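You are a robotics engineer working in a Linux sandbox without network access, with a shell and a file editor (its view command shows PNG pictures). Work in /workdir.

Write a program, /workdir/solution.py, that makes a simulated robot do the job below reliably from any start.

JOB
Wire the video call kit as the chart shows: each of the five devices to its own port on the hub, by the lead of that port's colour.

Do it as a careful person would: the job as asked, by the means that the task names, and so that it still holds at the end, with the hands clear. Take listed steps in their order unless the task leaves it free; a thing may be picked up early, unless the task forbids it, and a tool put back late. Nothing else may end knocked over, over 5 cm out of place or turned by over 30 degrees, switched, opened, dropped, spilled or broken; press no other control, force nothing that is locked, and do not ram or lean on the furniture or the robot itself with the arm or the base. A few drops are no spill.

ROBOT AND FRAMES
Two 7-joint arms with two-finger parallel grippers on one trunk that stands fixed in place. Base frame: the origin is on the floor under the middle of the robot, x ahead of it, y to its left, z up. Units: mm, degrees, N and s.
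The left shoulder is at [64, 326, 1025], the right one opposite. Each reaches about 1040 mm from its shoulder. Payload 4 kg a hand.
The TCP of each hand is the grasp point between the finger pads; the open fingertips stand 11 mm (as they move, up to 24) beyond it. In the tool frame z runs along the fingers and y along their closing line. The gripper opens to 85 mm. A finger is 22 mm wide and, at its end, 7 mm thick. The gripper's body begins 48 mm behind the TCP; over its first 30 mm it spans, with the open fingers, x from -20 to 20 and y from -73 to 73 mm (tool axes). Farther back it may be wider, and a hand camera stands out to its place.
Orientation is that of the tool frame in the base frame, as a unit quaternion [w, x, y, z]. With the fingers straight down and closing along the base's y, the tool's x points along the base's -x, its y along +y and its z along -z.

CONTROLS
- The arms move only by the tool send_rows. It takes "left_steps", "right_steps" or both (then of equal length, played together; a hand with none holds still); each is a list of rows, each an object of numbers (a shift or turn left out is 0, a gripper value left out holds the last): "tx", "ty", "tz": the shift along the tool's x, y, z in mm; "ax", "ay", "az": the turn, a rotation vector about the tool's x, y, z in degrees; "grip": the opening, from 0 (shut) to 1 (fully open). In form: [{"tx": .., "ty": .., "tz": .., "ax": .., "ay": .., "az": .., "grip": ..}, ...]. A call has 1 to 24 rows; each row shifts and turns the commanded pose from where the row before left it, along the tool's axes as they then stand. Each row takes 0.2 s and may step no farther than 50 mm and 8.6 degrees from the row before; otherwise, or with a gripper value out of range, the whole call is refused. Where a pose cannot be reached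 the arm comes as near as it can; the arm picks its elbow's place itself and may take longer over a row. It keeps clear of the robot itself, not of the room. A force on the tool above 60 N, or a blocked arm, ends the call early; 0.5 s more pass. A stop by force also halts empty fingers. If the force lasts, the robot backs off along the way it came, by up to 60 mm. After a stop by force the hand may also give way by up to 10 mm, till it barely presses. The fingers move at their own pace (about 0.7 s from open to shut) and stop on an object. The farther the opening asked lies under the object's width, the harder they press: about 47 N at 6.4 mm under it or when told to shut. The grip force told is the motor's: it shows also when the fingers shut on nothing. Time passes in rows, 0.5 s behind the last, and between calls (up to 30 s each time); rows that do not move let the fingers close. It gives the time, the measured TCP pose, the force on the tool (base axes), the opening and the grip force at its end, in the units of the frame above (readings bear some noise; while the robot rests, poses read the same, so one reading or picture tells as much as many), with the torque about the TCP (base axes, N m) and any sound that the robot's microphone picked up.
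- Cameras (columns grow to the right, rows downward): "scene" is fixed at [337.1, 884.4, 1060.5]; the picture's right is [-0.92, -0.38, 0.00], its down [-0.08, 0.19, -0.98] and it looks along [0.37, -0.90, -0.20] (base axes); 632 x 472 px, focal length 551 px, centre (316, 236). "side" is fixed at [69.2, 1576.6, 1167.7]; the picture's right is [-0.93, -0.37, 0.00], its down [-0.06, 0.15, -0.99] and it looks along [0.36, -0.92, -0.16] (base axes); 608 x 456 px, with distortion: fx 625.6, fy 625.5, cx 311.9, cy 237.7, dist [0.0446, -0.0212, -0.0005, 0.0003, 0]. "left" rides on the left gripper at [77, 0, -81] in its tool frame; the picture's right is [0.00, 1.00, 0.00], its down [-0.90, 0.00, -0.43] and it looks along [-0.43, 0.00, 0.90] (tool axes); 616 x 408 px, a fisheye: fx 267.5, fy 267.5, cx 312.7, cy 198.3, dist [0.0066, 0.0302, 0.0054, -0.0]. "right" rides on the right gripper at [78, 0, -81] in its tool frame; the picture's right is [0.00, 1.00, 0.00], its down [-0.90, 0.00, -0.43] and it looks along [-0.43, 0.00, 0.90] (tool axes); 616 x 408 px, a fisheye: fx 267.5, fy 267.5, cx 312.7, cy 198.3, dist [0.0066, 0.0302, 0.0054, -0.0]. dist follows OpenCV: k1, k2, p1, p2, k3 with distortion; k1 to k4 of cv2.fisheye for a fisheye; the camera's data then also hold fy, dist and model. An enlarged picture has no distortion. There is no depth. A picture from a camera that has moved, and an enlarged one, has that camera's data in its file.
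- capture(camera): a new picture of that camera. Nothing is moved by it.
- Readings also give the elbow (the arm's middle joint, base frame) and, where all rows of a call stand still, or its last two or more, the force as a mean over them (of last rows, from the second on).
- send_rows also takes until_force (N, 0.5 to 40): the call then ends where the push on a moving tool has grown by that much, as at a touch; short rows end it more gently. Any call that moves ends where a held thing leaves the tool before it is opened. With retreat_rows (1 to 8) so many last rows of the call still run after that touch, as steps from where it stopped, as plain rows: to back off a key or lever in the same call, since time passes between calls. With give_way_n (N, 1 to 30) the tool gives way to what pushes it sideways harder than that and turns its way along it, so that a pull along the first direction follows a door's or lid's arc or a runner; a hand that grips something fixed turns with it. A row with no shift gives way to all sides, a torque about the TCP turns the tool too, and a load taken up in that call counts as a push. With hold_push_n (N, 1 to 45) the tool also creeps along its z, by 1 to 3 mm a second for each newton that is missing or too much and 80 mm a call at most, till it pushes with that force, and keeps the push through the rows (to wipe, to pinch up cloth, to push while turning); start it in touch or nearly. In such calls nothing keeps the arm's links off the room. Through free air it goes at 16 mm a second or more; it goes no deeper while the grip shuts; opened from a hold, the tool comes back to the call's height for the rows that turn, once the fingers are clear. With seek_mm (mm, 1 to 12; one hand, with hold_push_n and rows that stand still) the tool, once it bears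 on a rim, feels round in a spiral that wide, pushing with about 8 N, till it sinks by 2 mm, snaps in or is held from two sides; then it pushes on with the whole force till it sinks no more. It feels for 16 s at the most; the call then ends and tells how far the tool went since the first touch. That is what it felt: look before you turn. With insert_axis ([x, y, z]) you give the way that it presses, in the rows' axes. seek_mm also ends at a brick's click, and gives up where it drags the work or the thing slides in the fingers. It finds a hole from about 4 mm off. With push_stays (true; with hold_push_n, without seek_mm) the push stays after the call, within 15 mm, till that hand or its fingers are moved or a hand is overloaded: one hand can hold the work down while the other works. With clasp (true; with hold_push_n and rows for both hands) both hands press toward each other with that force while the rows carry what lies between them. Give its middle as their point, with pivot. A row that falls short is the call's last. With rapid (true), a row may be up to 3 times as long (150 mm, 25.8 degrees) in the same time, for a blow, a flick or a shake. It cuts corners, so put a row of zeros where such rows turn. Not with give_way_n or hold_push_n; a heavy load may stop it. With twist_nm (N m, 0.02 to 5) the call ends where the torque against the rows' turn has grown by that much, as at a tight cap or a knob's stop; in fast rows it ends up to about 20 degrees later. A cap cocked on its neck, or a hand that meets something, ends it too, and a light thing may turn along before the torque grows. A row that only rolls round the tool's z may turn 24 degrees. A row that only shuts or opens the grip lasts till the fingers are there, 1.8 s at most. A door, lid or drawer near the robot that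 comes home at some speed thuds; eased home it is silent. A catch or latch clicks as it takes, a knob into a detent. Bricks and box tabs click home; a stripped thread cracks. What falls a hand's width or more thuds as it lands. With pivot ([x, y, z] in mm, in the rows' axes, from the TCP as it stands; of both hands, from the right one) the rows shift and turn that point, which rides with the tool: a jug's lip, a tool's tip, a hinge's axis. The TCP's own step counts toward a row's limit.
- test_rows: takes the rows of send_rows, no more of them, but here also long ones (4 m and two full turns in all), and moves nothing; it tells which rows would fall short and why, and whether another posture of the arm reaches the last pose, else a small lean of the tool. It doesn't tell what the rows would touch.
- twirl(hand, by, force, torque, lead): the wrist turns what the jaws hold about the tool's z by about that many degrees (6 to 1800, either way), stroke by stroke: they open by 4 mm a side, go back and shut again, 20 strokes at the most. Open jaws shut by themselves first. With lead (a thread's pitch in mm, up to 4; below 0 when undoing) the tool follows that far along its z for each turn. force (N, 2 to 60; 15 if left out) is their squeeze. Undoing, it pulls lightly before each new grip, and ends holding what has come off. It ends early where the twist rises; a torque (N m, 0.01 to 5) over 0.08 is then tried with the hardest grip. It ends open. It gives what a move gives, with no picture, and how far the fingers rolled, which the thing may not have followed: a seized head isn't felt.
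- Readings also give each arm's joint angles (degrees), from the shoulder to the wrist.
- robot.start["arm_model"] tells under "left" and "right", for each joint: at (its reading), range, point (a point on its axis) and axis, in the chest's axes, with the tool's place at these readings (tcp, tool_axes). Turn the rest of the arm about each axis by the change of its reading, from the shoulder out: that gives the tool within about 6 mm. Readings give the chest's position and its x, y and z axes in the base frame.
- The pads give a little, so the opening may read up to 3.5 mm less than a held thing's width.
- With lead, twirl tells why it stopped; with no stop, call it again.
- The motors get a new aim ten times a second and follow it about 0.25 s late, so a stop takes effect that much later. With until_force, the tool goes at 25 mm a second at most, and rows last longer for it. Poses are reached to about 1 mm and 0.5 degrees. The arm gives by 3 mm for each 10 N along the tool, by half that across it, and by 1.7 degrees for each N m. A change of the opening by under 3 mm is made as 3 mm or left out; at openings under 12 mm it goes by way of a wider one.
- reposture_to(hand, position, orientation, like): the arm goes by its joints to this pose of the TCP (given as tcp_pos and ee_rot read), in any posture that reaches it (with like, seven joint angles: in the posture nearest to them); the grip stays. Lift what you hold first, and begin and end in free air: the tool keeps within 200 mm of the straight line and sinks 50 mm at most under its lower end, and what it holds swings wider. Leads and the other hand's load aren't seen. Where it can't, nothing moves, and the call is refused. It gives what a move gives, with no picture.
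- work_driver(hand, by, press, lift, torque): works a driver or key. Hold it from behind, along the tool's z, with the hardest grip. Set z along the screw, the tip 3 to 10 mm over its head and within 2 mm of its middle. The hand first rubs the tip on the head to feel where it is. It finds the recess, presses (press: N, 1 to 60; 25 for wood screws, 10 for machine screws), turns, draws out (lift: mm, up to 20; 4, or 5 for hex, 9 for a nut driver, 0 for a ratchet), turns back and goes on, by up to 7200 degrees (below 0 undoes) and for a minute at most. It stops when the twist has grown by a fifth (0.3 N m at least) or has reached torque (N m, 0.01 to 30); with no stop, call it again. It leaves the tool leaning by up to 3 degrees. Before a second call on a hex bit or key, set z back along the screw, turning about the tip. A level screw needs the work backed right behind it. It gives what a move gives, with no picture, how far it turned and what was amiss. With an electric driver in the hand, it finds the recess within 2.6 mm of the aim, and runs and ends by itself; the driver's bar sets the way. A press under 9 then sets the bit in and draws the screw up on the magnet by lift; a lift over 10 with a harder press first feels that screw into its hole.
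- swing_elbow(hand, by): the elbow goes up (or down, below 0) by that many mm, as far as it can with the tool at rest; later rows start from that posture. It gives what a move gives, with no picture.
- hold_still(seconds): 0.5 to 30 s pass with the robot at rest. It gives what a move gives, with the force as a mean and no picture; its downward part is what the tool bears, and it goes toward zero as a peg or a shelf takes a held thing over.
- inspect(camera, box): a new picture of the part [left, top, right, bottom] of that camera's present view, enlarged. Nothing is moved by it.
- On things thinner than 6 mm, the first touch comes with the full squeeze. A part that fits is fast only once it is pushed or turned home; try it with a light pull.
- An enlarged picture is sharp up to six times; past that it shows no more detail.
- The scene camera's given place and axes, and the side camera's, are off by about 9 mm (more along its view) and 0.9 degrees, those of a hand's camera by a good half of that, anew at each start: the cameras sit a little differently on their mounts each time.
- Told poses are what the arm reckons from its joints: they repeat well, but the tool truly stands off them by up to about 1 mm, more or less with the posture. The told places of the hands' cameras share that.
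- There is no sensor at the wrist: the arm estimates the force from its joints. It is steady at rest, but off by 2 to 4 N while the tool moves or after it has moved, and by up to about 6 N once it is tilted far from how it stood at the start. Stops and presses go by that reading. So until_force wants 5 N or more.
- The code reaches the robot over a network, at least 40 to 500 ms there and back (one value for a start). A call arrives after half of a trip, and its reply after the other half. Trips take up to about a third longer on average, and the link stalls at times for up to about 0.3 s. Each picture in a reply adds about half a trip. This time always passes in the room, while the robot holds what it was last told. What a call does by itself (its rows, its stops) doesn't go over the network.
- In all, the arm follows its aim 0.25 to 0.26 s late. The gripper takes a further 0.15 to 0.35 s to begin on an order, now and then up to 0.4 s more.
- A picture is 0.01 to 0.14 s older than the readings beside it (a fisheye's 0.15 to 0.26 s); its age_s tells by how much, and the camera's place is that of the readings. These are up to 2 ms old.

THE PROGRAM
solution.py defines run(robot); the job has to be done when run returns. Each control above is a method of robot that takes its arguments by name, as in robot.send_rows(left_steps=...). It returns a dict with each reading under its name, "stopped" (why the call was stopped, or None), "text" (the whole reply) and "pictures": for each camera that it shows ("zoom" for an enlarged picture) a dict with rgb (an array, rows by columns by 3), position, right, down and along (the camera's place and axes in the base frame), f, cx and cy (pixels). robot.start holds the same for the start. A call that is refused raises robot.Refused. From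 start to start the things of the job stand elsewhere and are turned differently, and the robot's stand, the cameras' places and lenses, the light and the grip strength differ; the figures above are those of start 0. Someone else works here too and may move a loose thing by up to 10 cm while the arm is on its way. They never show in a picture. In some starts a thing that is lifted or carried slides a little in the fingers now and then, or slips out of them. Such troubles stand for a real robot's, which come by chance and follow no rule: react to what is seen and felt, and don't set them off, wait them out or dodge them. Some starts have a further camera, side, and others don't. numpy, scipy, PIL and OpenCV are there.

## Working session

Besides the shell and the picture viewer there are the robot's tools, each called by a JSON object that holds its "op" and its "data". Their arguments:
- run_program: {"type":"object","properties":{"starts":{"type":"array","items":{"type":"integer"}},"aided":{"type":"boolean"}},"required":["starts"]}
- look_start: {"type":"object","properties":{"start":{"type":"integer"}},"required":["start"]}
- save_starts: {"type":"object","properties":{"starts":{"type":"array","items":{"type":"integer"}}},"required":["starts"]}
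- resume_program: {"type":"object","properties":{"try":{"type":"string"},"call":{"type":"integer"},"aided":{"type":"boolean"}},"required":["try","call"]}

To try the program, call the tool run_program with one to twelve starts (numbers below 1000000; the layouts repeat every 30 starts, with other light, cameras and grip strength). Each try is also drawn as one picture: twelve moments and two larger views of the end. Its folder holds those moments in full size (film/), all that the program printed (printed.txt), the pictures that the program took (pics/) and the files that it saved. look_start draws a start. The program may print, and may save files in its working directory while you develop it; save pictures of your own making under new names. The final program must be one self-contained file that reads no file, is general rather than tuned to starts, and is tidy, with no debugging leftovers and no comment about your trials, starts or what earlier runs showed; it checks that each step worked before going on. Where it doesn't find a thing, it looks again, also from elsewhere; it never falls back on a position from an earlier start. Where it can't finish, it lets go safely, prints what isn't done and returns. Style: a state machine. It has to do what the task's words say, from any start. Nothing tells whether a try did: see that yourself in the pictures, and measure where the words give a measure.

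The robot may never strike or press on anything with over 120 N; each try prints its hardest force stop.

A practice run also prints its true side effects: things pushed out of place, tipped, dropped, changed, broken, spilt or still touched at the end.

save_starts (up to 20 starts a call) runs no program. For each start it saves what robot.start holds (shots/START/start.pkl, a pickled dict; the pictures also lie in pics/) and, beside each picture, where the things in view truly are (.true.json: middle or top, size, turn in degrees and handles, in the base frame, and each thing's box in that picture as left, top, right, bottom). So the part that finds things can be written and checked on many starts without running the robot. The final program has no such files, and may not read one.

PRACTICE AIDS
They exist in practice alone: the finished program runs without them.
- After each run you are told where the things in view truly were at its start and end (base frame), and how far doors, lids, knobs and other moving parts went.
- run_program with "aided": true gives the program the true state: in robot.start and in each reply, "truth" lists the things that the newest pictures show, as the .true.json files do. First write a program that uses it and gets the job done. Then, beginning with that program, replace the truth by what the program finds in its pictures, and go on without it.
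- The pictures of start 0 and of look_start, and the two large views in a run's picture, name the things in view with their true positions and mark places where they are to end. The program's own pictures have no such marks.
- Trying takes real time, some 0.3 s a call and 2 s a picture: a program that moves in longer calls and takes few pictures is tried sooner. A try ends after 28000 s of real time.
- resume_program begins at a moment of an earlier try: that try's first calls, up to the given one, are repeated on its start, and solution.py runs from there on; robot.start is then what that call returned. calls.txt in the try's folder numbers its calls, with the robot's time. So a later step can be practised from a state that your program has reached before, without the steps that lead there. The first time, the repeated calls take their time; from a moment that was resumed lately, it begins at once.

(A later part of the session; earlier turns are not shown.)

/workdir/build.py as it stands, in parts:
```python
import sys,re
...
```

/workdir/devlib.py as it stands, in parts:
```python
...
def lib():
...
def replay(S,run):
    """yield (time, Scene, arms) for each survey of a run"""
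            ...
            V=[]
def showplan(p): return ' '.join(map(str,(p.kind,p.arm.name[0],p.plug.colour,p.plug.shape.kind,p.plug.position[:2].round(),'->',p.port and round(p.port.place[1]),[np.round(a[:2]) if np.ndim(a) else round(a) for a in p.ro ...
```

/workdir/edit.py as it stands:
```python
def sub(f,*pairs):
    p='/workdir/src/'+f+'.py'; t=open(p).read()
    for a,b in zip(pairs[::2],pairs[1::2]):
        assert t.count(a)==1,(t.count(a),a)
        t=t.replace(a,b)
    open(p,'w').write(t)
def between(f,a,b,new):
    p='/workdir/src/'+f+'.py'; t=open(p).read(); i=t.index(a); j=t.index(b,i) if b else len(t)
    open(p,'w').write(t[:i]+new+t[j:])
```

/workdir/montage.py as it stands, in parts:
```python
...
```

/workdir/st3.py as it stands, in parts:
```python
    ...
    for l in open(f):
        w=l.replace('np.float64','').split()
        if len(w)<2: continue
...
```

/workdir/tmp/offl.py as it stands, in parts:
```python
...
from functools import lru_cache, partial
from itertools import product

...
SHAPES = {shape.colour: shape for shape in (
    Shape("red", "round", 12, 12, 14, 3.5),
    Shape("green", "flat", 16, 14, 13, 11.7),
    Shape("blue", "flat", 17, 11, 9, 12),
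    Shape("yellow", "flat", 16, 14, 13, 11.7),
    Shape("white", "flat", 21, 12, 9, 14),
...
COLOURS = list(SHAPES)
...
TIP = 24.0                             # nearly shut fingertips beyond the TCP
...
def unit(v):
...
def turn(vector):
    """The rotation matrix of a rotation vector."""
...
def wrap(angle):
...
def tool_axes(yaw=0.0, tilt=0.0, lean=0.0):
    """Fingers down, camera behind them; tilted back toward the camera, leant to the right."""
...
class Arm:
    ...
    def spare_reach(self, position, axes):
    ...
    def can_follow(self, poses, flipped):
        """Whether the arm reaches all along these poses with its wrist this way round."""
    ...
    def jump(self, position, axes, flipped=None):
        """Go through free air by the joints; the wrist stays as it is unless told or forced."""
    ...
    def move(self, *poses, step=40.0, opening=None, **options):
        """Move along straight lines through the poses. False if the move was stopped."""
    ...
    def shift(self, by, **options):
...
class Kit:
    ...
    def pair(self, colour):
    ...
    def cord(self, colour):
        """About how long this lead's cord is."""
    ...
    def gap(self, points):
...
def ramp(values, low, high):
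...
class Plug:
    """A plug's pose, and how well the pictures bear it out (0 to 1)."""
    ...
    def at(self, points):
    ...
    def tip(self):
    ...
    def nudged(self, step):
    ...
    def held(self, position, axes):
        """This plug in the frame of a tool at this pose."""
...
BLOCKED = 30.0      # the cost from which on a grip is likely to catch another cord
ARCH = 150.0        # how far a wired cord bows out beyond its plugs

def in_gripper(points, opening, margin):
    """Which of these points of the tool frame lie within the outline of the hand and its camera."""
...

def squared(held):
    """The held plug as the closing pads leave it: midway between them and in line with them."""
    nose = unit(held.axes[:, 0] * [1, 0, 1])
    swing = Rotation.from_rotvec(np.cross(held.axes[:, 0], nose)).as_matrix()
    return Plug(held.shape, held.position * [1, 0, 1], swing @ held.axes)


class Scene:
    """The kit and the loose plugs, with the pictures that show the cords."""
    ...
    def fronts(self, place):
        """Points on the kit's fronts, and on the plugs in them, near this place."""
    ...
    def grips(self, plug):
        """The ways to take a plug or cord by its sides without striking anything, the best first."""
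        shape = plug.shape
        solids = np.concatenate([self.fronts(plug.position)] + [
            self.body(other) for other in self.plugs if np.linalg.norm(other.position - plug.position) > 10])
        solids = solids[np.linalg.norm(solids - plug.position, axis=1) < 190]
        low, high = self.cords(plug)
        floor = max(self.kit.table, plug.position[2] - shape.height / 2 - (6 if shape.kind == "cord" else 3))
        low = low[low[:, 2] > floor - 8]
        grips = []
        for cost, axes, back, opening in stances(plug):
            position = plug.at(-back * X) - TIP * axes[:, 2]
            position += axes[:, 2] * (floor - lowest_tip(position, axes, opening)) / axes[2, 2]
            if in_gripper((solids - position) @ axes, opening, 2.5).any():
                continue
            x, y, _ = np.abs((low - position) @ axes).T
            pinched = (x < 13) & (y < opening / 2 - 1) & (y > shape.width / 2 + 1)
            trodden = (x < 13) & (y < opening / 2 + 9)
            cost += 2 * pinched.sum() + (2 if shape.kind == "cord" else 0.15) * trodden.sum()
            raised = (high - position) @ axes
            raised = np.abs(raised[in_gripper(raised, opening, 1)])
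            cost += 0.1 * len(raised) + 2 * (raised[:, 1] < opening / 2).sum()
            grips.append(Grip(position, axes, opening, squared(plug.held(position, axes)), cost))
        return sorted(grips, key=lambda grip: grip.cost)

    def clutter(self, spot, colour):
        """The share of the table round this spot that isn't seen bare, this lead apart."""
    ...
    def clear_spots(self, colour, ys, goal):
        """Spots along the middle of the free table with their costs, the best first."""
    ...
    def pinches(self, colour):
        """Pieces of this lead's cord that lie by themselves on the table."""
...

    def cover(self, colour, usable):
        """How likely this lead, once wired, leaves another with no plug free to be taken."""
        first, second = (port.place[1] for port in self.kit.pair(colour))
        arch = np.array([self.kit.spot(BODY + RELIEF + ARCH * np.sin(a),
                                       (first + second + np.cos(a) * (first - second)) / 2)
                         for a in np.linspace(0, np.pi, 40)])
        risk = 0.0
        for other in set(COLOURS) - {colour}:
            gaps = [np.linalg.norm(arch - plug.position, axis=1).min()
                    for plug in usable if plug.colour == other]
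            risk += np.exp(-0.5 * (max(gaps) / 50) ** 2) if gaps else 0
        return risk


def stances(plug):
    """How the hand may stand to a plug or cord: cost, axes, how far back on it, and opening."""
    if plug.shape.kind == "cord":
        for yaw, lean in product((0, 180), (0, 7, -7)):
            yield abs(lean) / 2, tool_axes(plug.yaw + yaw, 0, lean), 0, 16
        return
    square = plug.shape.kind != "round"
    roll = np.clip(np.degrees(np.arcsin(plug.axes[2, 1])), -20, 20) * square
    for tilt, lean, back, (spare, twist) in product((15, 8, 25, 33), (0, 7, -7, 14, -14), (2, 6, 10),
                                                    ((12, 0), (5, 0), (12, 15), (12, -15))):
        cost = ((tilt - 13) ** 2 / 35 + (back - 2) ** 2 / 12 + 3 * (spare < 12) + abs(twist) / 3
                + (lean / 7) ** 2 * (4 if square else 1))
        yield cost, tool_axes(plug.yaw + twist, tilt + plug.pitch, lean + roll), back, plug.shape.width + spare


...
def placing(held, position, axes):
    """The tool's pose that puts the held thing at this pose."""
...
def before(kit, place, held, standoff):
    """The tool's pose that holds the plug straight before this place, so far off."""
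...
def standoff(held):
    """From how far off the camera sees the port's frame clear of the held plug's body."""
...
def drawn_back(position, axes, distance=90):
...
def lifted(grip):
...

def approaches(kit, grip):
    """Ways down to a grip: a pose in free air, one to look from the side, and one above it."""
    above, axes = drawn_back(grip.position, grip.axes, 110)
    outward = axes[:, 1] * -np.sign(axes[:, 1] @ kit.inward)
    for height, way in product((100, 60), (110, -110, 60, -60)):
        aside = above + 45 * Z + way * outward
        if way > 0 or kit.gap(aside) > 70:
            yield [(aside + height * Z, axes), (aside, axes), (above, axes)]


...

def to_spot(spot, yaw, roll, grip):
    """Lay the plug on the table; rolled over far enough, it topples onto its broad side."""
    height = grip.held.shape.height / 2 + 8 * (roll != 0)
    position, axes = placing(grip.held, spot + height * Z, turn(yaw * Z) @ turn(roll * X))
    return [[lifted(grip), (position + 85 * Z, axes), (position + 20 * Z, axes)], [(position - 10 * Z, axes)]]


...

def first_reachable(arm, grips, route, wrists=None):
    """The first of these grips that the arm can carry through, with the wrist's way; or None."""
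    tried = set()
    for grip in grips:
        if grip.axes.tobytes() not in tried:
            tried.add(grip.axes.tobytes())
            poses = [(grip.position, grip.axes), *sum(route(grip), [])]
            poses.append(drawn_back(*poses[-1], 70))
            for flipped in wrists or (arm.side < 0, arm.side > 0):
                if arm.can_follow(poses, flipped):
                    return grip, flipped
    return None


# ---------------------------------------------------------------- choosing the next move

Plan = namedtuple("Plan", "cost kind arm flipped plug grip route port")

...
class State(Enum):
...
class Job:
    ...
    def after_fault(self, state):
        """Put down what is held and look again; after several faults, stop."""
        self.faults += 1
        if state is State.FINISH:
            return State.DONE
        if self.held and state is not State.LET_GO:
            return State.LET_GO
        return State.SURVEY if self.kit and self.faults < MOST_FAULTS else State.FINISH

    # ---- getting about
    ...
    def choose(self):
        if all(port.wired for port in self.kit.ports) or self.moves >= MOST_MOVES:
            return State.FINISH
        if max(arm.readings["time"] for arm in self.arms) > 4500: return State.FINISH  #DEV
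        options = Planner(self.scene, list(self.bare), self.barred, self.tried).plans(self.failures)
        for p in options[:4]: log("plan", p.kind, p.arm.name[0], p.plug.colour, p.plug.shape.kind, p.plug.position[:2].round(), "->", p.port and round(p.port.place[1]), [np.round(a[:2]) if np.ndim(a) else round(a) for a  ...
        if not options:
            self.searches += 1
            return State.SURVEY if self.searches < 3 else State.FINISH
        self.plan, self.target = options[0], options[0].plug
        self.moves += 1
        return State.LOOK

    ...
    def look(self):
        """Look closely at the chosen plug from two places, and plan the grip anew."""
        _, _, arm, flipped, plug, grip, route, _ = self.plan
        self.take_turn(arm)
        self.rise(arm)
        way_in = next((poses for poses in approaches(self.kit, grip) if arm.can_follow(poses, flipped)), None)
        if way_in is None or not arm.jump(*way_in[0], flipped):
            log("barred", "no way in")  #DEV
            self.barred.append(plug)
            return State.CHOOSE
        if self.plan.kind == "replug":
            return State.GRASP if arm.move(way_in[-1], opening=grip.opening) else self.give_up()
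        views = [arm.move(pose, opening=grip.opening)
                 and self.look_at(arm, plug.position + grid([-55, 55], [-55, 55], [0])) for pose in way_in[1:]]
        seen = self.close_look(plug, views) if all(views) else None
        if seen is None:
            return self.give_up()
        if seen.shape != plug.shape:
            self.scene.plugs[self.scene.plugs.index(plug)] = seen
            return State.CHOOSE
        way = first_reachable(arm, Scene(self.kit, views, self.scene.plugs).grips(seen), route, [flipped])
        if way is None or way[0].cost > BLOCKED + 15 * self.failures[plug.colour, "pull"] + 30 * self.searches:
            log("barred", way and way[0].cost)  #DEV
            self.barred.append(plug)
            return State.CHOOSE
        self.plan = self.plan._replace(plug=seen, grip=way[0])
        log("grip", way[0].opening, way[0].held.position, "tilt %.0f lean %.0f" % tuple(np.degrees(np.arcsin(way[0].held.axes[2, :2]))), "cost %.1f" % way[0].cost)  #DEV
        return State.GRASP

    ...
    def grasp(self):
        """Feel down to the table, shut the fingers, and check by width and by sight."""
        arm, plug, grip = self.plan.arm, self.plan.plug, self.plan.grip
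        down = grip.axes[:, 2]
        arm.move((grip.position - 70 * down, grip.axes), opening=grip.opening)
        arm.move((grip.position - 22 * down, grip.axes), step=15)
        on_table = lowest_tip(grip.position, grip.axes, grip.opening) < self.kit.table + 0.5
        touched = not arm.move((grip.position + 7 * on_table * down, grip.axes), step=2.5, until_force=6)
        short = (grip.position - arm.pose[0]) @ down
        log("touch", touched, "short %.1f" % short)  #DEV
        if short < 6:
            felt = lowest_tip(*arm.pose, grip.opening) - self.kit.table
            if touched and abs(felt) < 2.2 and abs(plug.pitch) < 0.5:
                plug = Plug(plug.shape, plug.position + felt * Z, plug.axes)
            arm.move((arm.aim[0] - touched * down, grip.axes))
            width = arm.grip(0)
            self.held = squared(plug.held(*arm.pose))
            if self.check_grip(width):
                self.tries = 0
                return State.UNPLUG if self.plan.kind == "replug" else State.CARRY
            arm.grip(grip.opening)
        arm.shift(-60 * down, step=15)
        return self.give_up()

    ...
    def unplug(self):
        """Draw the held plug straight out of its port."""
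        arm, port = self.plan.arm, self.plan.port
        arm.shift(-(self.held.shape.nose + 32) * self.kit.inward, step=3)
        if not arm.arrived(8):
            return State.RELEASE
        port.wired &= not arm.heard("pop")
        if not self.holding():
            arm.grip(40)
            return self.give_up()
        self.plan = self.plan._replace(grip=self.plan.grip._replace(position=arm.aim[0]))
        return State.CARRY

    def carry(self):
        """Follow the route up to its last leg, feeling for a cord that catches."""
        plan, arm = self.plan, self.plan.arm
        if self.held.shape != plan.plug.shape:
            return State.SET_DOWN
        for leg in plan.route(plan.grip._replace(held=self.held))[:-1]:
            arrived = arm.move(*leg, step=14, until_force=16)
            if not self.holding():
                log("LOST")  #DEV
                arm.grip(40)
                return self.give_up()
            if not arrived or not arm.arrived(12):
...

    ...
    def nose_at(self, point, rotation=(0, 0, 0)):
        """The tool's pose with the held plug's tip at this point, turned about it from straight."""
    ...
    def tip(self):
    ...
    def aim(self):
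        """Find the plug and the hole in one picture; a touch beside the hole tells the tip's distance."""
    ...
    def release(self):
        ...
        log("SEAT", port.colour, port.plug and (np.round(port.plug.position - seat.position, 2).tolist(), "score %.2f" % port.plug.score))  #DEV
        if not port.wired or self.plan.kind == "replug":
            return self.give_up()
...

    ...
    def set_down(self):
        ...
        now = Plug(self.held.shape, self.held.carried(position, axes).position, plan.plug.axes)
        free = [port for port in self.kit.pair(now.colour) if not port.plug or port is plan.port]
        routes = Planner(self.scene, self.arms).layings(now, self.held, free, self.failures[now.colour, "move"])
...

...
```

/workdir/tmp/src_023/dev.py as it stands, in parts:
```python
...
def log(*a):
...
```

```bash
cd /workdir && rm -rf tmp/src_026 && cp -r src tmp/src_026 && ./py - <<'EOF'
from edit import *
sub('p1_base','from itertools import product','from itertools import permutations, product')

# ---- grips
sub('p4_plan',
'ARCH = 150.0        # how far a wired cord bows out beyond its plugs',
'ARCH = 195.0        # how far from the faces a wired cord bows out',
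'''def squared(held):''',
'''def sag(axes, opening, width):
    """By how much a leaning hand has to sink for its lower fingertip to stay down as it shuts."""
    return abs(axes[2, 1]) * (opening - width) / 2


def bite(held):
    """How far the fingertips reach past a held plug's shoulders, on the side where they do so least."""
    shape = held.shape
    shoulder = np.array([0, shape.width / 2, shape.height / 2 - 2]) * (shape.kind != "round")
    edges = [held.at(np.outer(np.arange(-13, 14), X) + shoulder * [1, side, 1]) for side in (-1, 1)]
    return min(np.where(np.abs(edge[:, 0]) < 11, TIP - edge[:, 2], 0).max() for edge in edges)


def squared(held):''',
'''            if in_gripper((solids - position) @ axes, opening, 2.5).any():
                continue
''',
'''            held = plug.held(position + sag(axes, opening, shape.width) * axes[:, 2], axes)
            shallow = max(5 - bite(held), 0) * (shape.kind != "cord")
            if shallow > 3.5 or in_gripper((solids - position) @ axes, opening, 2.5).any():
                continue
            cost += 2 * shallow ** 2
''',
'squared(plug.held(position, axes)), cost))','squared(held), cost))')

between('p4_plan','    def cover(self, colour, usable):','\n\ndef stances','''    def cover(self, colour, plug):
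        """How likely this lead, once wired, lies in the way of a grip on that plug."""
        first, second = (port.place[1] for port in self.kit.pair(colour))
        arch = np.array([self.kit.spot(ARCH * (1 - abs(2 * share - 1)) ** 0.45, first + share * (second - first))
                         for share in np.linspace(0, 1, 81)])
        return np.exp(-0.5 * (np.linalg.norm(arch - plug.position, axis=1).min() / 45) ** 2)
''')

# ---- routes
between('p4_plan','def approaches(kit, grip):','def to_spot(','''def way_in(arm, kit, grip, flipped):
    """The way down to a grip: a pose in free air, one to look from the side, one above it; or None."""
    for distance, height, way in product((110, 90), (100, 60), (110, -110, 60, -60)):
        above, axes = drawn_back(grip.position, grip.axes, distance)
        aside = above + 45 * Z - way * np.sign(axes[:, 1] @ kit.inward) * axes[:, 1]
        poses = [(aside + height * Z, axes), (aside, axes), (above, axes)]
        if (way > 0 or kit.gap(aside) > 70) and arm.can_follow(poses, flipped):
            return poses
    return None


def to_port(kit, port, grip):
    position, axes = before(kit, port.place, grip.held, standoff(grip.held))
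    return [[lifted(grip), (position - 15 * kit.inward + 50 * Z, axes), (position, axes)],
            [before(kit, port.place, grip.held, -30)]]


def relayed(kit, landing, yaw, route, grip):
    """The route, but first the whole lead is lifted clear of the others and its free plug laid down."""
    (start, *arrival), last = route(grip)
    upright = tool_axes(yaw, 70)
    touch = (landing + (kit.cord(grip.held.colour) + 50) * Z + 25 * turn(yaw * Z)[:, 0]
             - upright @ grip.held.position)
    top = touch + 60 * Z
    onward = unit((arrival[0][0] - touch) * [1, 1, 0])
    return [[start, (np.array([top[0], grip.position[1], top[2]]), upright)],
            [(top, upright), (touch, upright), (touch + 110 * (onward - Z), upright), *arrival], last]


''')
between('p4_plan','def first_reachable(','\n\n# ---------------------------------------------------------------- choosing','''def first_reachable(arm, kit, grips, route, wrists=None):
    """The first of these grips that the arm can get to and carry through, with the wrist's way; or None."""
    tried = set()
    for grip in grips:
        if grip.axes.tobytes() not in tried:
            tried.add(grip.axes.tobytes())
            poses = [(grip.position, grip.axes), *sum(route(grip), [])]
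            poses.append(drawn_back(*poses[-1], 70))
            for flipped in wrists or (arm.side < 0, arm.side > 0):
                if arm.can_follow(poses, flipped) and way_in(arm, kit, grip, flipped):
                    return grip, flipped
    return None
''')

between('p4_plan','Plan = namedtuple(',None,'''Plan = namedtuple("Plan", "cost kind arm flipped plug grip route source port")
RELAY_YAW = 55.0    # a plug that hangs turned toward the way its cord is laid falls on its broad side


def count_near(plug, others):
    return sum(other.colour == plug.colour and np.linalg.norm(other.position - plug.position) < 12
               for other in others)


def cheapest(entries, count):
    return sorted(entries, key=lambda entry: entry[0])[:count]


class Planner:
    """Lists the moves that are possible: wiring a plug, or making one fit to be wired."""

    def __init__(self, scene, arms, barred=(), tried=()):
        self.scene, self.kit, self.arms, self.barred, self.tried = scene, scene.kit, arms, barred, tried
        self.grips = {plug: self.grips_on(plug) for plug in scene.plugs}
        self.usable = [plug for plug, grips in self.grips.items() if grips and grips[0].cost < BLOCKED]

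    def grips_on(self, plug):
        return [] if count_near(plug, self.barred) else self.scene.grips(plug)

    def plans(self, failures):
        found, hindrances = [], self.hindrances()
        for colour in COLOURS:
            free = [port for port in self.kit.pair(colour) if not port.wired]
            lead = [plug for plug in self.scene.plugs if plug.colour == colour]
            plans = [plan for port in free for plan in self.wirings(lead, port)]
            free = [port for port in free if not port.plug]
            if free and (failures[colour, "wire"] > 1 or not any(plan.grip.cost < BLOCKED / 2 for plan in plans)):
                plans += self.remedies(lead, free, failures[colour, "move"])
            urgency = hindrances[colour] - 25 * (len(lead) == 1) if len(free) == 2 else -30
            for plan in plans:
                setbacks = failures[colour, plan.kind] + count_near(plan.plug, self.tried)
                held_back = 100 * failures[plan.plug.colour, "clear"]
                found.append(plan._replace(cost=plan.cost + urgency + 8 * setbacks + held_back))
        return sorted(found, key=lambda plan: plan.cost)

    def hindrances(self):
        """For each lead not yet begun, how much harder the rest of the job gets if it comes first."""
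        waiting = [colour for colour in COLOURS if not any(port.plug for port in self.kit.pair(colour))]
        plugs = [plug for plug in self.scene.plugs if plug.colour in waiting]
        ease = {plug: max([0.3] + [1 - grip.cost / (2 * BLOCKED) for grip in self.grips[plug][:1]]) for plug in plugs}
        spared = {(colour, plug): 1 - self.scene.cover(colour, plug) for colour, plug in product(waiting, plugs)}

        def merit(order):
            return sum(max([0] + [ease[plug] * np.prod([spared[earlier, plug] for earlier in order[:number]])
                                  for plug in plugs if plug.colour == colour])
                       for number, colour in enumerate(order))

        merits = {colour: max(merit(order) for order in permutations(waiting) if order[0] == colour)
                  for colour in waiting}
        return Counter({colour: 60 * (max(merits.values()) - value) for colour, value in merits.items()})

    def best(self, kind, plug, grips, routes, source=None, port=None):
        """For each arm, the plan by the first of these routes (cost, route) that it can follow."""
        for arm in self.arms:
            if not any(arm.spare_reach(grip.position, grip.axes) > 12 for grip in grips):
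                continue
            for cost, route in routes:
                way = first_reachable(arm, self.kit, grips, route)
                if way:
                    grip, flipped = way
                    strain = 6 * ramp(arm.spare_reach(*route(grip)[-1][-1]), 150, 30)
                    yield Plan(cost + grip.cost + strain, kind, arm, flipped, plug, grip, route, source, port)
                    break

    def serves(self, spot, port):
        """Whether one arm reaches both this spot and the port."""
        return any(arm.spare_reach(port.place, tool_axes(0, 25)) > 40
                   and arm.spare_reach(spot + TIP * Z, tool_axes()) > 70 for arm in self.arms)

    # ---- wiring

    def wirings(self, lead, port):
        direct = partial(to_port, self.kit, port)
        if port.plug:
            yield from self.best("replug", port.plug, self.grips_on(port.plug), [(-30, direct)], port, port)
            return
        anchored = self.kit.mate(port).plug is not None
        relays = [] if anchored else self.relays(port)
        for plug in lead:
            if plug.shape.kind != "on side":
                routes = [(0, direct)] if anchored else [
                    (self.grips[other][0].cost, direct) for other in lead if self.can_stay(other, plug, port)]
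                yield from self.best("wire", plug, self.grips[plug], routes + relays, port=port)

    def can_stay(self, other, plug, port):
        """Whether the other plug can lie where it is meanwhile, and the cord ends without a loop."""
        kit, mate = self.kit, self.kit.mate(port)
        on_left = (plug.position - other.position) @ plug.axes[:, 1] > 0
        return (other is not plug and other in self.usable and on_left == (port.place[1] > mate.place[1])
                and np.linalg.norm(other.position - port.place) < kit.cord(port.colour) - 90
                and np.linalg.norm((other.position - port.place + 50 * kit.inward)[:2]) > 60
                and any(first_reachable(arm, kit, self.grips[other], partial(to_port, kit, mate))
                        for arm in self.arms))

    def relays(self, port):
        """Routes to this port that first lay the lead's other plug on a clear spot, with their costs."""
        mate = self.kit.mate(port)
        way = np.sign(port.place[1] - mate.place[1])
        ys = port.place[1] - way * np.arange(60, self.kit.cord(port.colour) - 100, 25)
        spots = [entry for entry in self.scene.clear_spots(port.colour, ys, mate.place[1]) if self.serves(entry[1], mate)]
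        return cheapest([(cost + 10 + 5 * (yaw == 0),
                          partial(relayed, self.kit, spot, yaw, partial(to_port, self.kit, port)))
                         for (cost, spot), yaw in product(spots[:12], (way * RELAY_YAW, 0))], 24)

    # ---- making a lead fit to be wired

    def remedies(self, lead, free, attempt):
        """Plans that lay a plug of this lead anew, or that take another lead off it."""
        for plug in lead:
            if plug in self.usable:
                grips = self.grips[plug][:30]
                routes = self.layings(plug, grips[0].held, self.better_spots(free, plug.position, 200), attempt)
                if len(free) == 2:
                    routes = self.shiftings(plug, free) + [(cost + 15, route) for cost, route in routes]
                yield from self.best("move", plug, grips, [(cost + 25, route) for cost, route in routes])
        if lead or len(free) == 2:
            yield from self.pulls(lead, free)
        if len(free) == 1:
            mate = self.kit.mate(free[0])
            bother = 25 if any(plug.shape.kind == "on side" for plug in lead) else 45
            routes = [(cost + bother, route) for cost, route in self.relays(mate)]
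            yield from self.best("replug", mate.plug, self.grips_on(mate.plug), routes, mate, mate)
        yield from self.clearings(lead, free[0].colour)

    def better_spots(self, free, place, span):
        """Clear spots within a span of this place for a loose plug, toward its ports and within its cord."""
        kit, colour = self.kit, free[0].colour
        arm = max(self.arms, key=lambda arm: arm.spare_reach(place, tool_axes()))
        ys = np.arange(kit.ports[0].place[1], kit.ports[-1].place[1] + 50, 25)
        goal = np.mean([port.place[1] for port in free])
        return cheapest([(cost + 15 * (not any(self.serves(spot, port) for port in free)), spot)
                         for cost, spot in self.scene.clear_spots(colour, ys[np.abs(ys - place[1]) < span], goal)
                         if arm.spare_reach(spot + TIP * Z, tool_axes()) > 40
                         and (len(free) == 2 or np.linalg.norm(spot - kit.mate(free[0]).place) < kit.cord(colour) - 80)], 8)

    def has_room(self, held, spot, yaw, roll):
        position, axes = placing(held, spot + 8 * Z, turn(yaw * Z) @ turn(roll * X))
        return not in_gripper((self.scene.fronts(spot) - position) @ axes, 35, 10).any()

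    def layings(self, plug, held, spots, attempt=0):
        """Routes that lay this plug on one of these spots, broad side down, with their costs.

        A plug that is turned out of line with its cord springs back instead of toppling.
        """
        rolls = [0] if held.shape.kind != "on side" else [TOPPLE, -TOPPLE] if attempt % 2 else [-TOPPLE, TOPPLE]
        return cheapest([(cost + abs(wrap(yaw - plug.yaw)) / (4 if roll else 15) + 10 * (roll != rolls[0]),
                          partial(to_spot, spot, yaw, roll))
                         for (cost, spot), yaw, roll in product(spots, range(-90, 91, 30), rolls)
                         if self.has_room(held, spot, yaw, roll)], 20)

    def shiftings(self, plug, free):
        """Routes that lift a loose lead by this plug and lay it out straight, with their costs."""
        kit, routes, on_side = self.kit, [], plug.shape.kind == "on side"
        for (cost, spot), way in product(self.better_spots(free, plug.position, 400), (1, -1)):
            landing = kit.spot(110, spot[1] - way * (kit.cord(plug.colour) - 130))
            cost += (100 if on_side else 30) * self.scene.clutter(landing, plug.colour)
            for yaw in (90, 60):
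                stance = spot, way * yaw, -way * TOPPLE * on_side
                if kit.ports[0].place[1] - 30 < landing[1] < kit.ports[-1].place[1] + 50 \\
                        and self.has_room(self.grips[plug][0].held, *stance):
                    routes.append((cost + 2 * (yaw < 90), partial(
                        relayed, kit, landing, way * RELAY_YAW * (not on_side), partial(to_spot, *stance))))
        return cheapest(routes, 16)

    def pulls(self, lead, free):
        """Ways to draw a plug that can't be taken, or wasn't found, into the open by its cord."""
        kit, colour = self.kit, free[0].colour
        anchor = kit.mate(free[0]).place if len(free) == 1 else None
        bother = 40 if any(plug in self.usable and plug.shape.kind != "on side" for plug in lead) else 25
        pieces = []
        for piece in self.scene.pinches(colour):
            way = min((plug.position - piece.position for plug in lead), key=np.linalg.norm,
                      default=100 * piece.axes[:, 0])
            if np.linalg.norm(way) > 40 and not count_near(piece, [*self.barred, *self.tried]):
                pieces.append((np.linalg.norm(way), piece, np.sign(way @ piece.axes[:, 0])))
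        count = 0
        for length, piece, sense in cheapest(pieces, len(pieces)):
            piece = piece.nudged(np.array([0, 0, 0, 0, 0, 180 * (sense < 0)]))
            grips = [grip for grip in self.scene.grips(piece) if grip.cost < BLOCKED / 2]
            if not grips:
                continue
            routes = []
            for cost, spot in self.better_spots(free, piece.position, 200):
                side = piece.axes[1, 0] if anchor is None else spot[1] - anchor[1]
                ahead = np.sign(side) * kit.axes[:, 1]
                routes.append((cost + bother + length / 15, partial(by_cord, spot, ahead, length)))
            yield from self.best("pull", piece, grips, routes)
            count += 1
            if count == 3:
                return

    def clearings(self, lead, colour):
        """Ways to unplug another lead that lies over a plug of this one, and to lay it aside."""
        for port, plug in product(self.kit.ports, lead):
            here, there = port.place[1], self.kit.mate(port).place[1]
            cover = self.scene.cover(port.colour, plug)
            nearer = abs(plug.position[1] - here) < abs(plug.position[1] - there)
            if port.colour != colour and port.wired and self.kit.mate(port).wired and nearer and cover > 0.4:
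                grips, way = self.grips_on(port.plug), np.sign(there - here)
                spots = self.scene.clear_spots(port.colour, there + way * np.arange(-100, 151, 25), there)
                routes = self.layings(port.plug, grips[0].held, spots[::2][:12]) if grips else []
                yield from self.best("clear", port.plug, grips,
                                     [(cost + 90 - 30 * cover, route) for cost, route in routes], port)
''')
sub('p4_plan','RELAY_YAW = 55.0 ','TOPPLE = 52.0       # the roll from which a plug on its narrow side falls on its broad side\nRELAY_YAW = 55.0 ')

sub('p5_job',
'''        _, _, arm, flipped, plug, grip, route, _ = self.plan
''','''        _, _, arm, flipped, plug, grip, route, source, _ = self.plan
''',
'''        way_in = next((poses for poses in approaches(self.kit, grip) if arm.can_follow(poses, flipped)), None)
        if way_in is None or not arm.jump(*way_in[0], flipped):
''','''        start, *stops = way_in(arm, self.kit, grip, flipped)
        if not arm.jump(*start, flipped):
''',
'''        if self.plan.kind == "replug":
            return State.GRASP if arm.move(way_in[-1], opening''','''        if source:
            return State.GRASP if arm.move(stops[-1], opening''',
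'for pose in way_in[1:]]','for pose in stops]',
'first_reachable(arm, Scene(self.kit, views, self.scene.plugs).grips(seen)','first_reachable(arm, self.kit, Scene(self.kit, views, self.scene.plugs).grips(seen)',
'arm.move((arm.aim[0] - touched * down, grip.axes))','arm.shift((sag(grip.axes, grip.opening, plug.shape.width) - touched) * down)',
'State.UNPLUG if self.plan.kind == "replug" else','State.UNPLUG if self.plan.source else',
'''        arm, port = self.plan.arm, self.plan.port
        arm.shift(-(self.held.shape.nose + 32)''','''        arm, port = self.plan.arm, self.plan.source
        arm.shift(-(self.held.shape.nose + 32)''',
'''        if self.held.shape != plan.plug.shape:
            return State.SET_DOWN
''','''        askew = plan.kind == "wire" and abs(arm.opening - self.held.shape.width) > 1.05
        if askew or self.held.shape != plan.plug.shape:
            return State.SET_DOWN
''',
'''        arm, port = self.plan.arm, self.plan.port
        arm.move(self.nose_at(self.tip() - 2 * self.kit.inward), step=4)
        arm.grip(''','''        arm, port = self.plan.arm, self.plan.port or self.plan.source
        arm.move(self.nose_at(self.tip() - 2 * self.kit.inward), step=4)
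        arm.grip(''',
'if not port.wired or self.plan.kind == "replug":','if not port.wired or self.plan.source:')
between('p5_job','        free = [port for port in self.kit.pair(now.colour) if not port.plug or port is plan.port]','        return State.LET_GO\n\n    def let_go','''        free = [port for port in self.kit.pair(now.colour) if not port.plug or port is plan.source]
        planner = Planner(self.scene, [arm])
        spots = planner.better_spots(free, now.position, 200)
        for _, route in planner.layings(now, self.held, spots, self.failures[now.colour, "move"]):
            if arm.can_follow([arm.aim, *sum(route(here), [])], arm.flipped):
                log("lay", route.args)  #DEV
                arm.move(*route(here)[0], step=14, until_force=14)
                break
''')
sub('p5_job','[np.round(a[:2]) if np.ndim(a) else round(a) for a in p.route.args if isinstance(a, (np.ndarray, int, float))]','route_args(p.route)')
open('/workdir/src/dev.py','a').write('''def route_args(r):
    out = []
    for a in r.args:
        if isinstance(a, partial): out += route_args(a)
        elif isinstance(a, (np.ndarray, int, float, np.integer)): out.append(np.round(a[:2]) if np.ndim(a) else round(a))
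    return out
''')
t=open('/workdir/devlib.py').read()
t=t.replace("[np.round(a[:2]) if np.ndim(a) else round(a) for a in p.route.args if isinstance(a,(np.ndarray,int,float))]","route_args(p.route)")
t+='''
from functools import partial
def route_args(r):
    out = []
    for a in r.args:
        if isinstance(a, partial): out += route_args(a)
        elif isinstance(a, (np.ndarray, int, float, np.integer)): out.append(np.round(a[:2]) if np.ndim(a) else round(a))
    return out
'''
open('/workdir/devlib.py','w').write(t)
EOF
python3 build.py -o tmp/test_build.py
cat > pl.py <<'EOF'
# pl.py n RUN:t1,t2 : offline plans
from devlib import *
from collections import Counter
import time
S=lib()
for a in sys.argv[2:]:
    run,ts=a.split(':'); ts=[int(t) for t in ts.split(',')]
    times=[t for t,_,_ in replay(S,run)]
    want={max([t for t in times if t<=T] or times[:1]) for T in ts}
    for t,sc,arms in replay(S,run):
        if t not in want: continue
        sc=sc(); t0=time.time(); pl=S.Planner(sc,arms); P=pl.plans(Counter())
        print('##',run,t,'%.1fs'%(time.time()-t0),{k[0]:round(v) for k,v in pl.hindrances().items()})
        seen=set(); n=0
        for p in P:
            if (p.kind,p.plug.colour) in seen: continue
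            seen.add((p.kind,p.plug.colour)); print('  ',showplan(p).replace('np.float64','').replace('.,',',').replace('.]',']')); n+=1
            if n>=int(sys.argv[1]): break
EOF
./py pl.py 5 026_start422:0,1430 026_start424:0,1044,1435 026_start421:0,1779 026_start432:0,841
```

```text
tmp/test_build.py 1828 lines
## 026_start422 113 7.3s {'r': 35, 'g': 32, 'b': 0, 'y': 18, 'w': 9}
   wire l blue flat [637. 302] -> 450 [([600, 265]), 55] grip 4.1 cost 18.9
   wire r green flat [615. 103] -> -90 [] grip 0.1 cost 33.9
   wire r white flat [621. -81] -> 66 [([ 560, -344]), 0] grip 9.5 cost 41.3
   wire r yellow flat [ 588. -184] -> 198 [([580, 258]), 0] grip 8.1 cost 50.3
   wire l red round [582. 465] -> 22 [([ 560, -238]), 0] grip 0.1 cost 61.7
## 026_start422 1427 0.8s {'w': 0}
   clear r green flat [690. -90] -> None [([580, 110]), 0, 0] grip 0.1 cost 64.2
## 026_start424 122 12.0s {'r': 53, 'g': 56, 'b': 30, 'y': 0, 'w': 24}
   wire l blue flat [641. 460] -> 499 [([620, 239]), 55] grip 0.1 cost 44.4
   move r yellow flat [582. -98] -> None [([ 595, -135]), 55, ([620,  64]), 90, 0] grip 4.1 cost 45.8
   wire r white flat [640. -13] -> 116 [([ 580, -319]), 0] grip 0.1 cost 47.0
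   wire l red round [523. 391] -> 71 [] grip 0.1 cost 55.1
   wire l green flat [528. 114] -> 159 [] grip 0.1 cost 56.7
## 026_start424 1039 3.6s {'y': 0, 'w': 24}
   wire l yellow flat [582. -99] -> 367 [([560, 232]), 0] grip 24.6 cost 43.2
   move r yellow flat [582. -99] -> None [([ 595, -135]), 55, ([600,  64]), 90, 0] grip 5.0 cost 46.8
   pull r yellow cord [ 558. -166] -> None [([560, -36]), ([0, 1]), 58] grip 0.0 cost 58.4
   clear l red round [ 690. -158] -> None [([600,  71]), 0, 0] grip 1.1 cost 65.1
   pull r white cord [ 595. -204] -> None [([560, -36]), ([0, 1]), 189] grip 0.1 cost 68.2
## 026_start424 1431 3.8s {'y': 0, 'w': 0}
   move r yellow on side [546. 252] -> None [([595, 240]), 0, ([560, 439]), 90, -52] grip 4.1 cost 22.0
   wire r white flat [598. -29] -> -286 [([580,  74]), 0] grip 12.9 cost 32.9
   clear l blue flat [690. 204] -> None [([580, 499]), 0, 0] grip 0.1 cost 41.7
## 026_start421 116 11.8s {'r': 32, 'g': 44, 'b': 27, 'y': 0, 'w': 3}
   wire r white flat [615. -12] -> -286 [([580,  74]), 0] grip 0.7 cost 21.7
   wire l yellow flat [ 544. -105] -> 248 [([560, 458]), 0] grip 4.7 cost 24.3
   wire l red round [531. 371] -> 72 [] grip 0.1 cost 33.9
   wire l blue flat [617. 456] -> 204 [([580, 539]), 0] grip 0.1 cost 43.5
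   wire l green flat [530. 207] -> 160 [] grip 3.1 cost 51.8
## 026_start421 1777 2.7s {'y': 0}
   wire l yellow flat [ 544. -104] -> 367 [([620, 282]), 0] grip 20.8 cost 13.8
   move r yellow flat [ 544. -104] -> None [([ 595, -110]), 55, ([560,  89]), 90, 0] grip 20.8 cost 34.9
   pull r yellow cord [ 545. -157] -> None [([560,  39]), ([0, 1]), 53] grip 0.0 cost 36.1
   clear l red round [ 689. -159] -> None [([580, 122]), 0, 0] grip 1.1 cost 39.9
   clear r white flat [ 689. -286] -> None [([580, 116]), 0, 0] grip 0.1 cost 42.2
## 026_start432 125 11.4s {'r': 75, 'g': 10, 'b': 0, 'y': 21, 'w': 26}
   wire l green flat [599. 187] -> 10 [] grip 3.4 cost 16.9
   wire l blue flat [639. 418] -> 550 [([560, 315]), 55] grip 10.6 cost 25.3
   wire l yellow flat [541. -45] -> 418 [([560, 308]), 0] grip 0.1 cost 37.3
   move r white flat [610. 104] -> None [([ 595, -218]), 55, ([560, 264]), 90, 0] grip 6.8 cost 72.7
   wire l white flat [610. 104] -> -236 [([560, 274]), 0] grip 22.7 cost 73.8
## 026_start432 835 6.7s {'r': 16, 'b': 22, 'w': 0}
   pull r white cord [586.   4] -> None [([580, -36]), ([-0,  1]), 82] grip 0.0 cost 31.0
   wire l blue flat [639. 417] -> 254 [([580, 539]), 0] grip 20.0 cost 57.3
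   pull l red cord [607. 463] -> None [([560, 264]), ([-0,  1]), 108] grip 0.0 cost 57.6
   pull l blue cord [626. 370] -> None [([580, 514]), ([-0,  1]), 49] grip 0.0 cost 68.6
   wire l red round [648. 563] -> 122 [([ 560, -213]), 0] grip 32.5 cost 72.5
```

```bash
cd /workdir && cat > st5.py <<'EOF'
from devlib import *
from functools import partial
S=lib()
t,sc,arms=next(replay(S,'026_start422')); sc=sc(); kit=sc.kit
def relayed(kit,landing,yaw,tilt,route,grip):
    (start,*arrival),last=route(grip)
    upright=S.tool_axes(yaw,tilt)
    touch=landing+(kit.cord(grip.held.colour)+50)*S.Z+25*S.turn(yaw*S.Z)[:,0]-upright@grip.held.position
    top=touch+60*S.Z; onward=S.unit((arrival[0][0]-touch)*[1,1,0])
    return [[start,(np.array([top[0],grip.position[1],top[2]]),upright)],[(top,upright),(touch,upright),(touch+110*(onward-S.Z),upright),*arrival],last]
for colour,ys in (('yellow',(-40,100)),('blue',(300,450)),('white',(-80,100)),('green',(100,))):
  for y in ys:
    plug=S.Plug(S.SHAPES[colour],np.array([570.,y,747]),S.turn(90*S.Z))
    grips=S.Scene(kit,sc.views,[]).grips(plug); grips=[g for g in grips if abs(g.axes[2,1])<0.01 and abs(g.held.axes[2,0]-0.259)<0.01 and abs(g.axes[1,1])<0.01][:1]
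    for port in kit.pair(colour):
        mate=kit.mate(port); way=np.sign(port.place[1]-mate.place[1])
        for arm in arms:
            row=[]
            for tilt in (70,55,40):
              r=''
              for yaw in (0,30,45,60,90):
                w=S.first_reachable(arm,kit,grips,partial(relayed,kit,kit.spot(120,mate.place[1]),way*yaw,tilt,partial(S.to_port,kit,port)))
                r+='.' if not w else 'FN'[not w[1]]
              row.append(r)
            if ''.join(row).strip('.'): print(colour,y,round(port.place[1]),int(way),arm.name[0],row)
EOF
./py st5.py
```

```text
yellow -40 198 -1 l ['N....', 'NF...', 'NFFF.']
yellow -40 318 1 l ['NN...', 'NN...', 'N....']
yellow 100 198 -1 l ['N....', 'NF...', 'NFFF.']
yellow 100 318 1 l ['NNN..', 'NNN..', 'NNN..']
blue 300 154 -1 l ['N....', 'N....', 'NF...']
blue 300 450 1 l ['NNN..', 'NN...', 'N....']
blue 450 154 -1 l ['N....', 'N....', 'NF...']
blue 450 450 1 l ['NN...', 'NN...', 'N....']
white -80 -336 -1 r ['F....', '.....', '.....']
white -80 66 1 r ['F....', 'FF...', '.....']
white 100 -336 -1 r ['F....', '.....', '.....']
white 100 66 1 r ['F....', '.....', '.....']
green 100 -90 -1 l ['NNF..', 'NNFF.', 'NNFFF']
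green 100 -90 -1 r ['F....', 'F....', '.....']
green 100 110 1 l ['NN...', 'N....', '.....']
green 100 110 1 r ['FFF..', 'FFFF.', '.FFF.']
```

```bash
cd /workdir && cat > st5.py <<'EOF'
from devlib import *
from functools import partial
S=lib()
t,sc,arms=next(replay(S,'026_start422')); sc=sc(); kit=sc.kit
X,Z=S.X,S.Z
def relayed(kit,landing,back,tilt,route,grip):
    (start,*arrival),last=route(grip)
    upright=S.tool_axes(0,tilt)
    touch=landing+(kit.cord(grip.held.colour)+50)*Z+25*X-upright@grip.held.position
    top=touch+60*Z-back*X; down=touch-45*Z+back*0.6*X; onward=S.unit((arrival[0][0]-touch)*[1,1,0])
    return [[start,(np.array([top[0],grip.position[1],top[2]]),upright)],[(top,upright),(down,upright),(down+80*(onward-Z),upright),*arrival],last]
for colour,ys in (('yellow',(-40,100)),('blue',(300,450)),('white',(-80,100)),('red',(400,)),('green',(100,))):
  for y in ys:
    plug=S.Plug(S.SHAPES[colour],np.array([570.,y,747]),S.turn(90*S.Z))
    grips=S.Scene(kit,sc.views,[]).grips(plug); grips=[g for g in grips if abs(g.axes[2,1])<0.01 and abs(g.held.axes[2,0]-0.259)<0.01 and abs(g.axes[1,1])<0.01][:1]
    for port in kit.pair(colour):
        mate=kit.mate(port); way=np.sign(port.place[1]-mate.place[1])
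        for arm in arms:
            row=[]
            for tilt,back in ((70,0),(70,45),(60,45)):
              r=''
              for gap in (85,105,125,145):
                w=S.first_reachable(arm,kit,grips,partial(relayed,kit,kit.spot(gap,mate.place[1]),back,tilt,partial(S.to_port,kit,port)))
                r+='.' if not w else 'FN'[not w[1]]
              row.append(r)
            if ''.join(row).strip('.'): print(colour,y,round(port.place[1]),int(way),arm.name[0],row)
EOF
./py st5.py
```

```text
yellow -40 198 -1 l ['NNNN', 'NNNN', 'NNNN']
yellow -40 318 1 l ['NNNN', 'NNNN', 'NNNN']
yellow 100 198 -1 l ['NNN.', 'NNNN', 'NNNN']
yellow 100 318 1 l ['NNN.', 'NNNN', 'NNNN']
blue 300 154 -1 l ['NNNN', 'NNNN', 'NNNN']
blue 300 450 1 l ['NNNN', 'NNNN', 'NNNN']
blue 450 154 -1 l ['NNNN', 'NNNN', 'NNNN']
blue 450 450 1 l ['NNNN', 'NNNN', 'NNNN']
white -80 -336 -1 r ['.FFF', 'FFFF', '....']
white -80 66 1 r ['FFFF', 'FFFF', 'FFFF']
white 100 -336 -1 r ['..FF', 'FFFF', '....']
white 100 66 1 r ['..FF', 'FFFF', '....']
red 400 22 1 l ['NNNN', 'NNNN', '..NN']
green 100 -90 -1 l ['NNNN', 'NNNN', 'NNNN']
green 100 -90 -1 r ['FFFF', 'FFFF', 'FFFF']
green 100 110 1 l ['NNNN', 'NNNN', 'NNNN']
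green 100 110 1 r ['FFFF', 'FFFF', 'FFFF']
```

View /workdir/start0/pics/000_side.png

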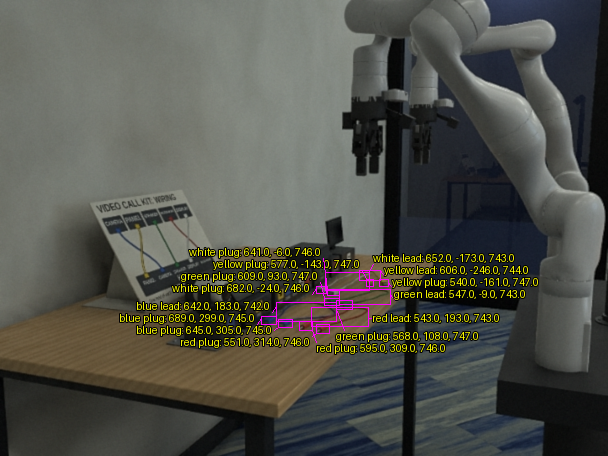

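```bash
cd /workdir && ./py - <<'EOF'
from edit import *
between('p4_plan','def relayed(','def to_spot(','''def relayed(kit, landing, route, grip):
    """The route, but first the whole lead is lifted clear of the others and its free plug laid down.

    That plug hangs in line with the held one, and is let down so that it falls on its broad side.
    """
    (start, *arrival), last = route(grip)
    upright = kit.axes @ tool_axes(0, 70)
    touch = landing + (kit.cord(grip.held.colour) + 50) * Z + 25 * kit.inward - upright @ grip.held.position
    onward = unit((arrival[0][0] - touch) * [1, 1, 0])
    fall = onward if grip.held.shape.kind == "on side" else kit.inward
    top, down = touch + 60 * Z - 45 * fall, touch - 45 * Z + 27 * fall
    return [[start, (np.array([top[0], grip.position[1], top[2]]), upright)],
            [(top, upright), (down, upright), (down + 80 * (onward - Z), upright), *arrival], last]


''')
sub('p4_plan','''RELAY_YAW = 55.0    # a plug that hangs turned toward the way its cord is laid falls on its broad side
''','',
'''        spots = [entry for entry in self.scene.clear_spots(port.colour, ys, mate.place[1]) if self.serves(entry[1], mate)]
        return cheapest([(cost + 10 + 5 * (yaw == 0),
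                          partial(relayed, self.kit, spot, yaw, partial(to_port, self.kit, port)))
                         for (cost, spot), yaw in product(spots[:12], (way * RELAY_YAW, 0))], 24)
''','''        return [(cost + 10, partial(relayed, self.kit, spot, partial(to_port, self.kit, port)))
                for cost, spot in self.scene.clear_spots(port.colour, ys, mate.place[1])
                if self.serves(spot, mate)][:12]
''',
'''partial(
                        relayed, kit, landing, way * RELAY_YAW * (not on_side), partial(to_spot, *stance))))''',
'''partial(relayed, kit, landing, partial(to_spot, *stance))))''',
'''        yield from self.clearings(lead, free[0].colour)
''','''        if not any(plug in self.usable for plug in lead):
            yield from self.clearings(lead, free[0].colour)
''',
'cost + 90 - 30 * cover','cost + 110 - 30 * cover')
EOF
./py pl.py 3 026_start422:1430 026_start424:0,1044,1435 026_start421:0,1873 023_start394:1240,1565 023_start392:1420 016_start340:772
```

```text
## 026_start422 1427 0.9s {'w': 0}
   clear r green flat [690. -90] -> None [([580, 110]), 0, 0] grip 0.1 cost 84.2
## 026_start424 122 3.1s {'r': 53, 'g': 56, 'b': 30, 'y': 0, 'w': 24}
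   wire r white flat [640. -13] -> -286 [([620,  74])] grip 0.1 cost 39.2
   move r yellow flat [582. -98] -> None [([ 595, -135]), ([620,  64]), 90, 0] grip 0.1 cost 40.1
   wire l blue flat [641. 460] -> 204 [([580, 489])] grip 0.1 cost 40.7
## 026_start424 1039 2.0s {'y': 0, 'w': 24}
   wire l yellow flat [582. -99] -> 367 [([560, 232])] grip 24.6 cost 38.2
   move r yellow flat [582. -99] -> None [([595, 264]), ([580,  64]), -90, 0] grip 1.8 cost 43.8
   pull r yellow cord [ 558. -166] -> None [([560, -36]), ([0, 1]), 58] grip 0.0 cost 58.4
## 026_start424 1431 2.0s {'y': 0, 'w': 0}
   move r yellow on side [546. 252] -> None [([595, 240]), ([560, 439]), 90, -52] grip 4.1 cost 22.0
   wire r white flat [598. -29] -> -286 [([580,  74])] grip 12.9 cost 27.9
## 026_start421 116 2.1s {'r': 32, 'g': 44, 'b': 27, 'y': 0, 'w': 3}
   wire r white flat [615. -12] -> -286 [([580,  74])] grip 0.7 cost 16.7
   wire l yellow flat [ 544. -105] -> 248 [([560, 458])] grip 4.7 cost 19.3
   wire l red round [531. 371] -> 72 [] grip 0.1 cost 33.9
## 026_start421 1872 1.0s {'y': 0}
   move r yellow flat [ 529. -209] -> None [([595, 289]), ([560,  89]), -90, 0] grip 0.7 cost 16.1
   pull r yellow cord [ 557. -262] -> None [([ 559, -161]), ([0, 1]), 60] grip 0.0 cost 48.8
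## 023_start394 1224 1.3s {'w': 0}
   wire l yellow flat [563. 216] -> 247 [] grip 0.1 cost -29.9
   pull r white cord [597. -99] -> None [([580, -86]), ([-0,  1]), 98] grip 0.1 cost 32.1
   clear l green flat [690. -41] -> None [([580, 134]), 0, 0] grip 0.1 cost 83.8
## 023_start394 1550 1.3s {'w': 0}
   wire l yellow flat [579. 205] -> 247 [] grip 0.1 cost -29.9
   pull r white cord [598. -99] -> None [([580, -86]), ([-0,  1]), 98] grip 0.6 cost 32.6
   clear l green flat [690. -41] -> None [([580,  84]), 0, 0] grip 0.1 cost 84.8
## 023_start392 1418 0.8s {'w': 0}
   move r white on side [ 544. -295] -> None [([ 579, -286]), 90, -52] grip 4.1 cost 62.5
## 016_start340 751 2.2s {'r': 8, 'b': 46, 'w': 0}
   wire l yellow flat [560. 330] -> 247 [] grip 1.9 cost -28.1
   wire l red round [595. 501] -> 71 [([ 579, -188])] grip 0.2 cost 20.8
   pull r white cord [620. -66] -> None [([579, -85]), ([0, 1]), 187] grip 0.0 cost 37.8
```

```bash
cd /workdir && python3 build.py
```

```text
solution.py 1829 lines
```

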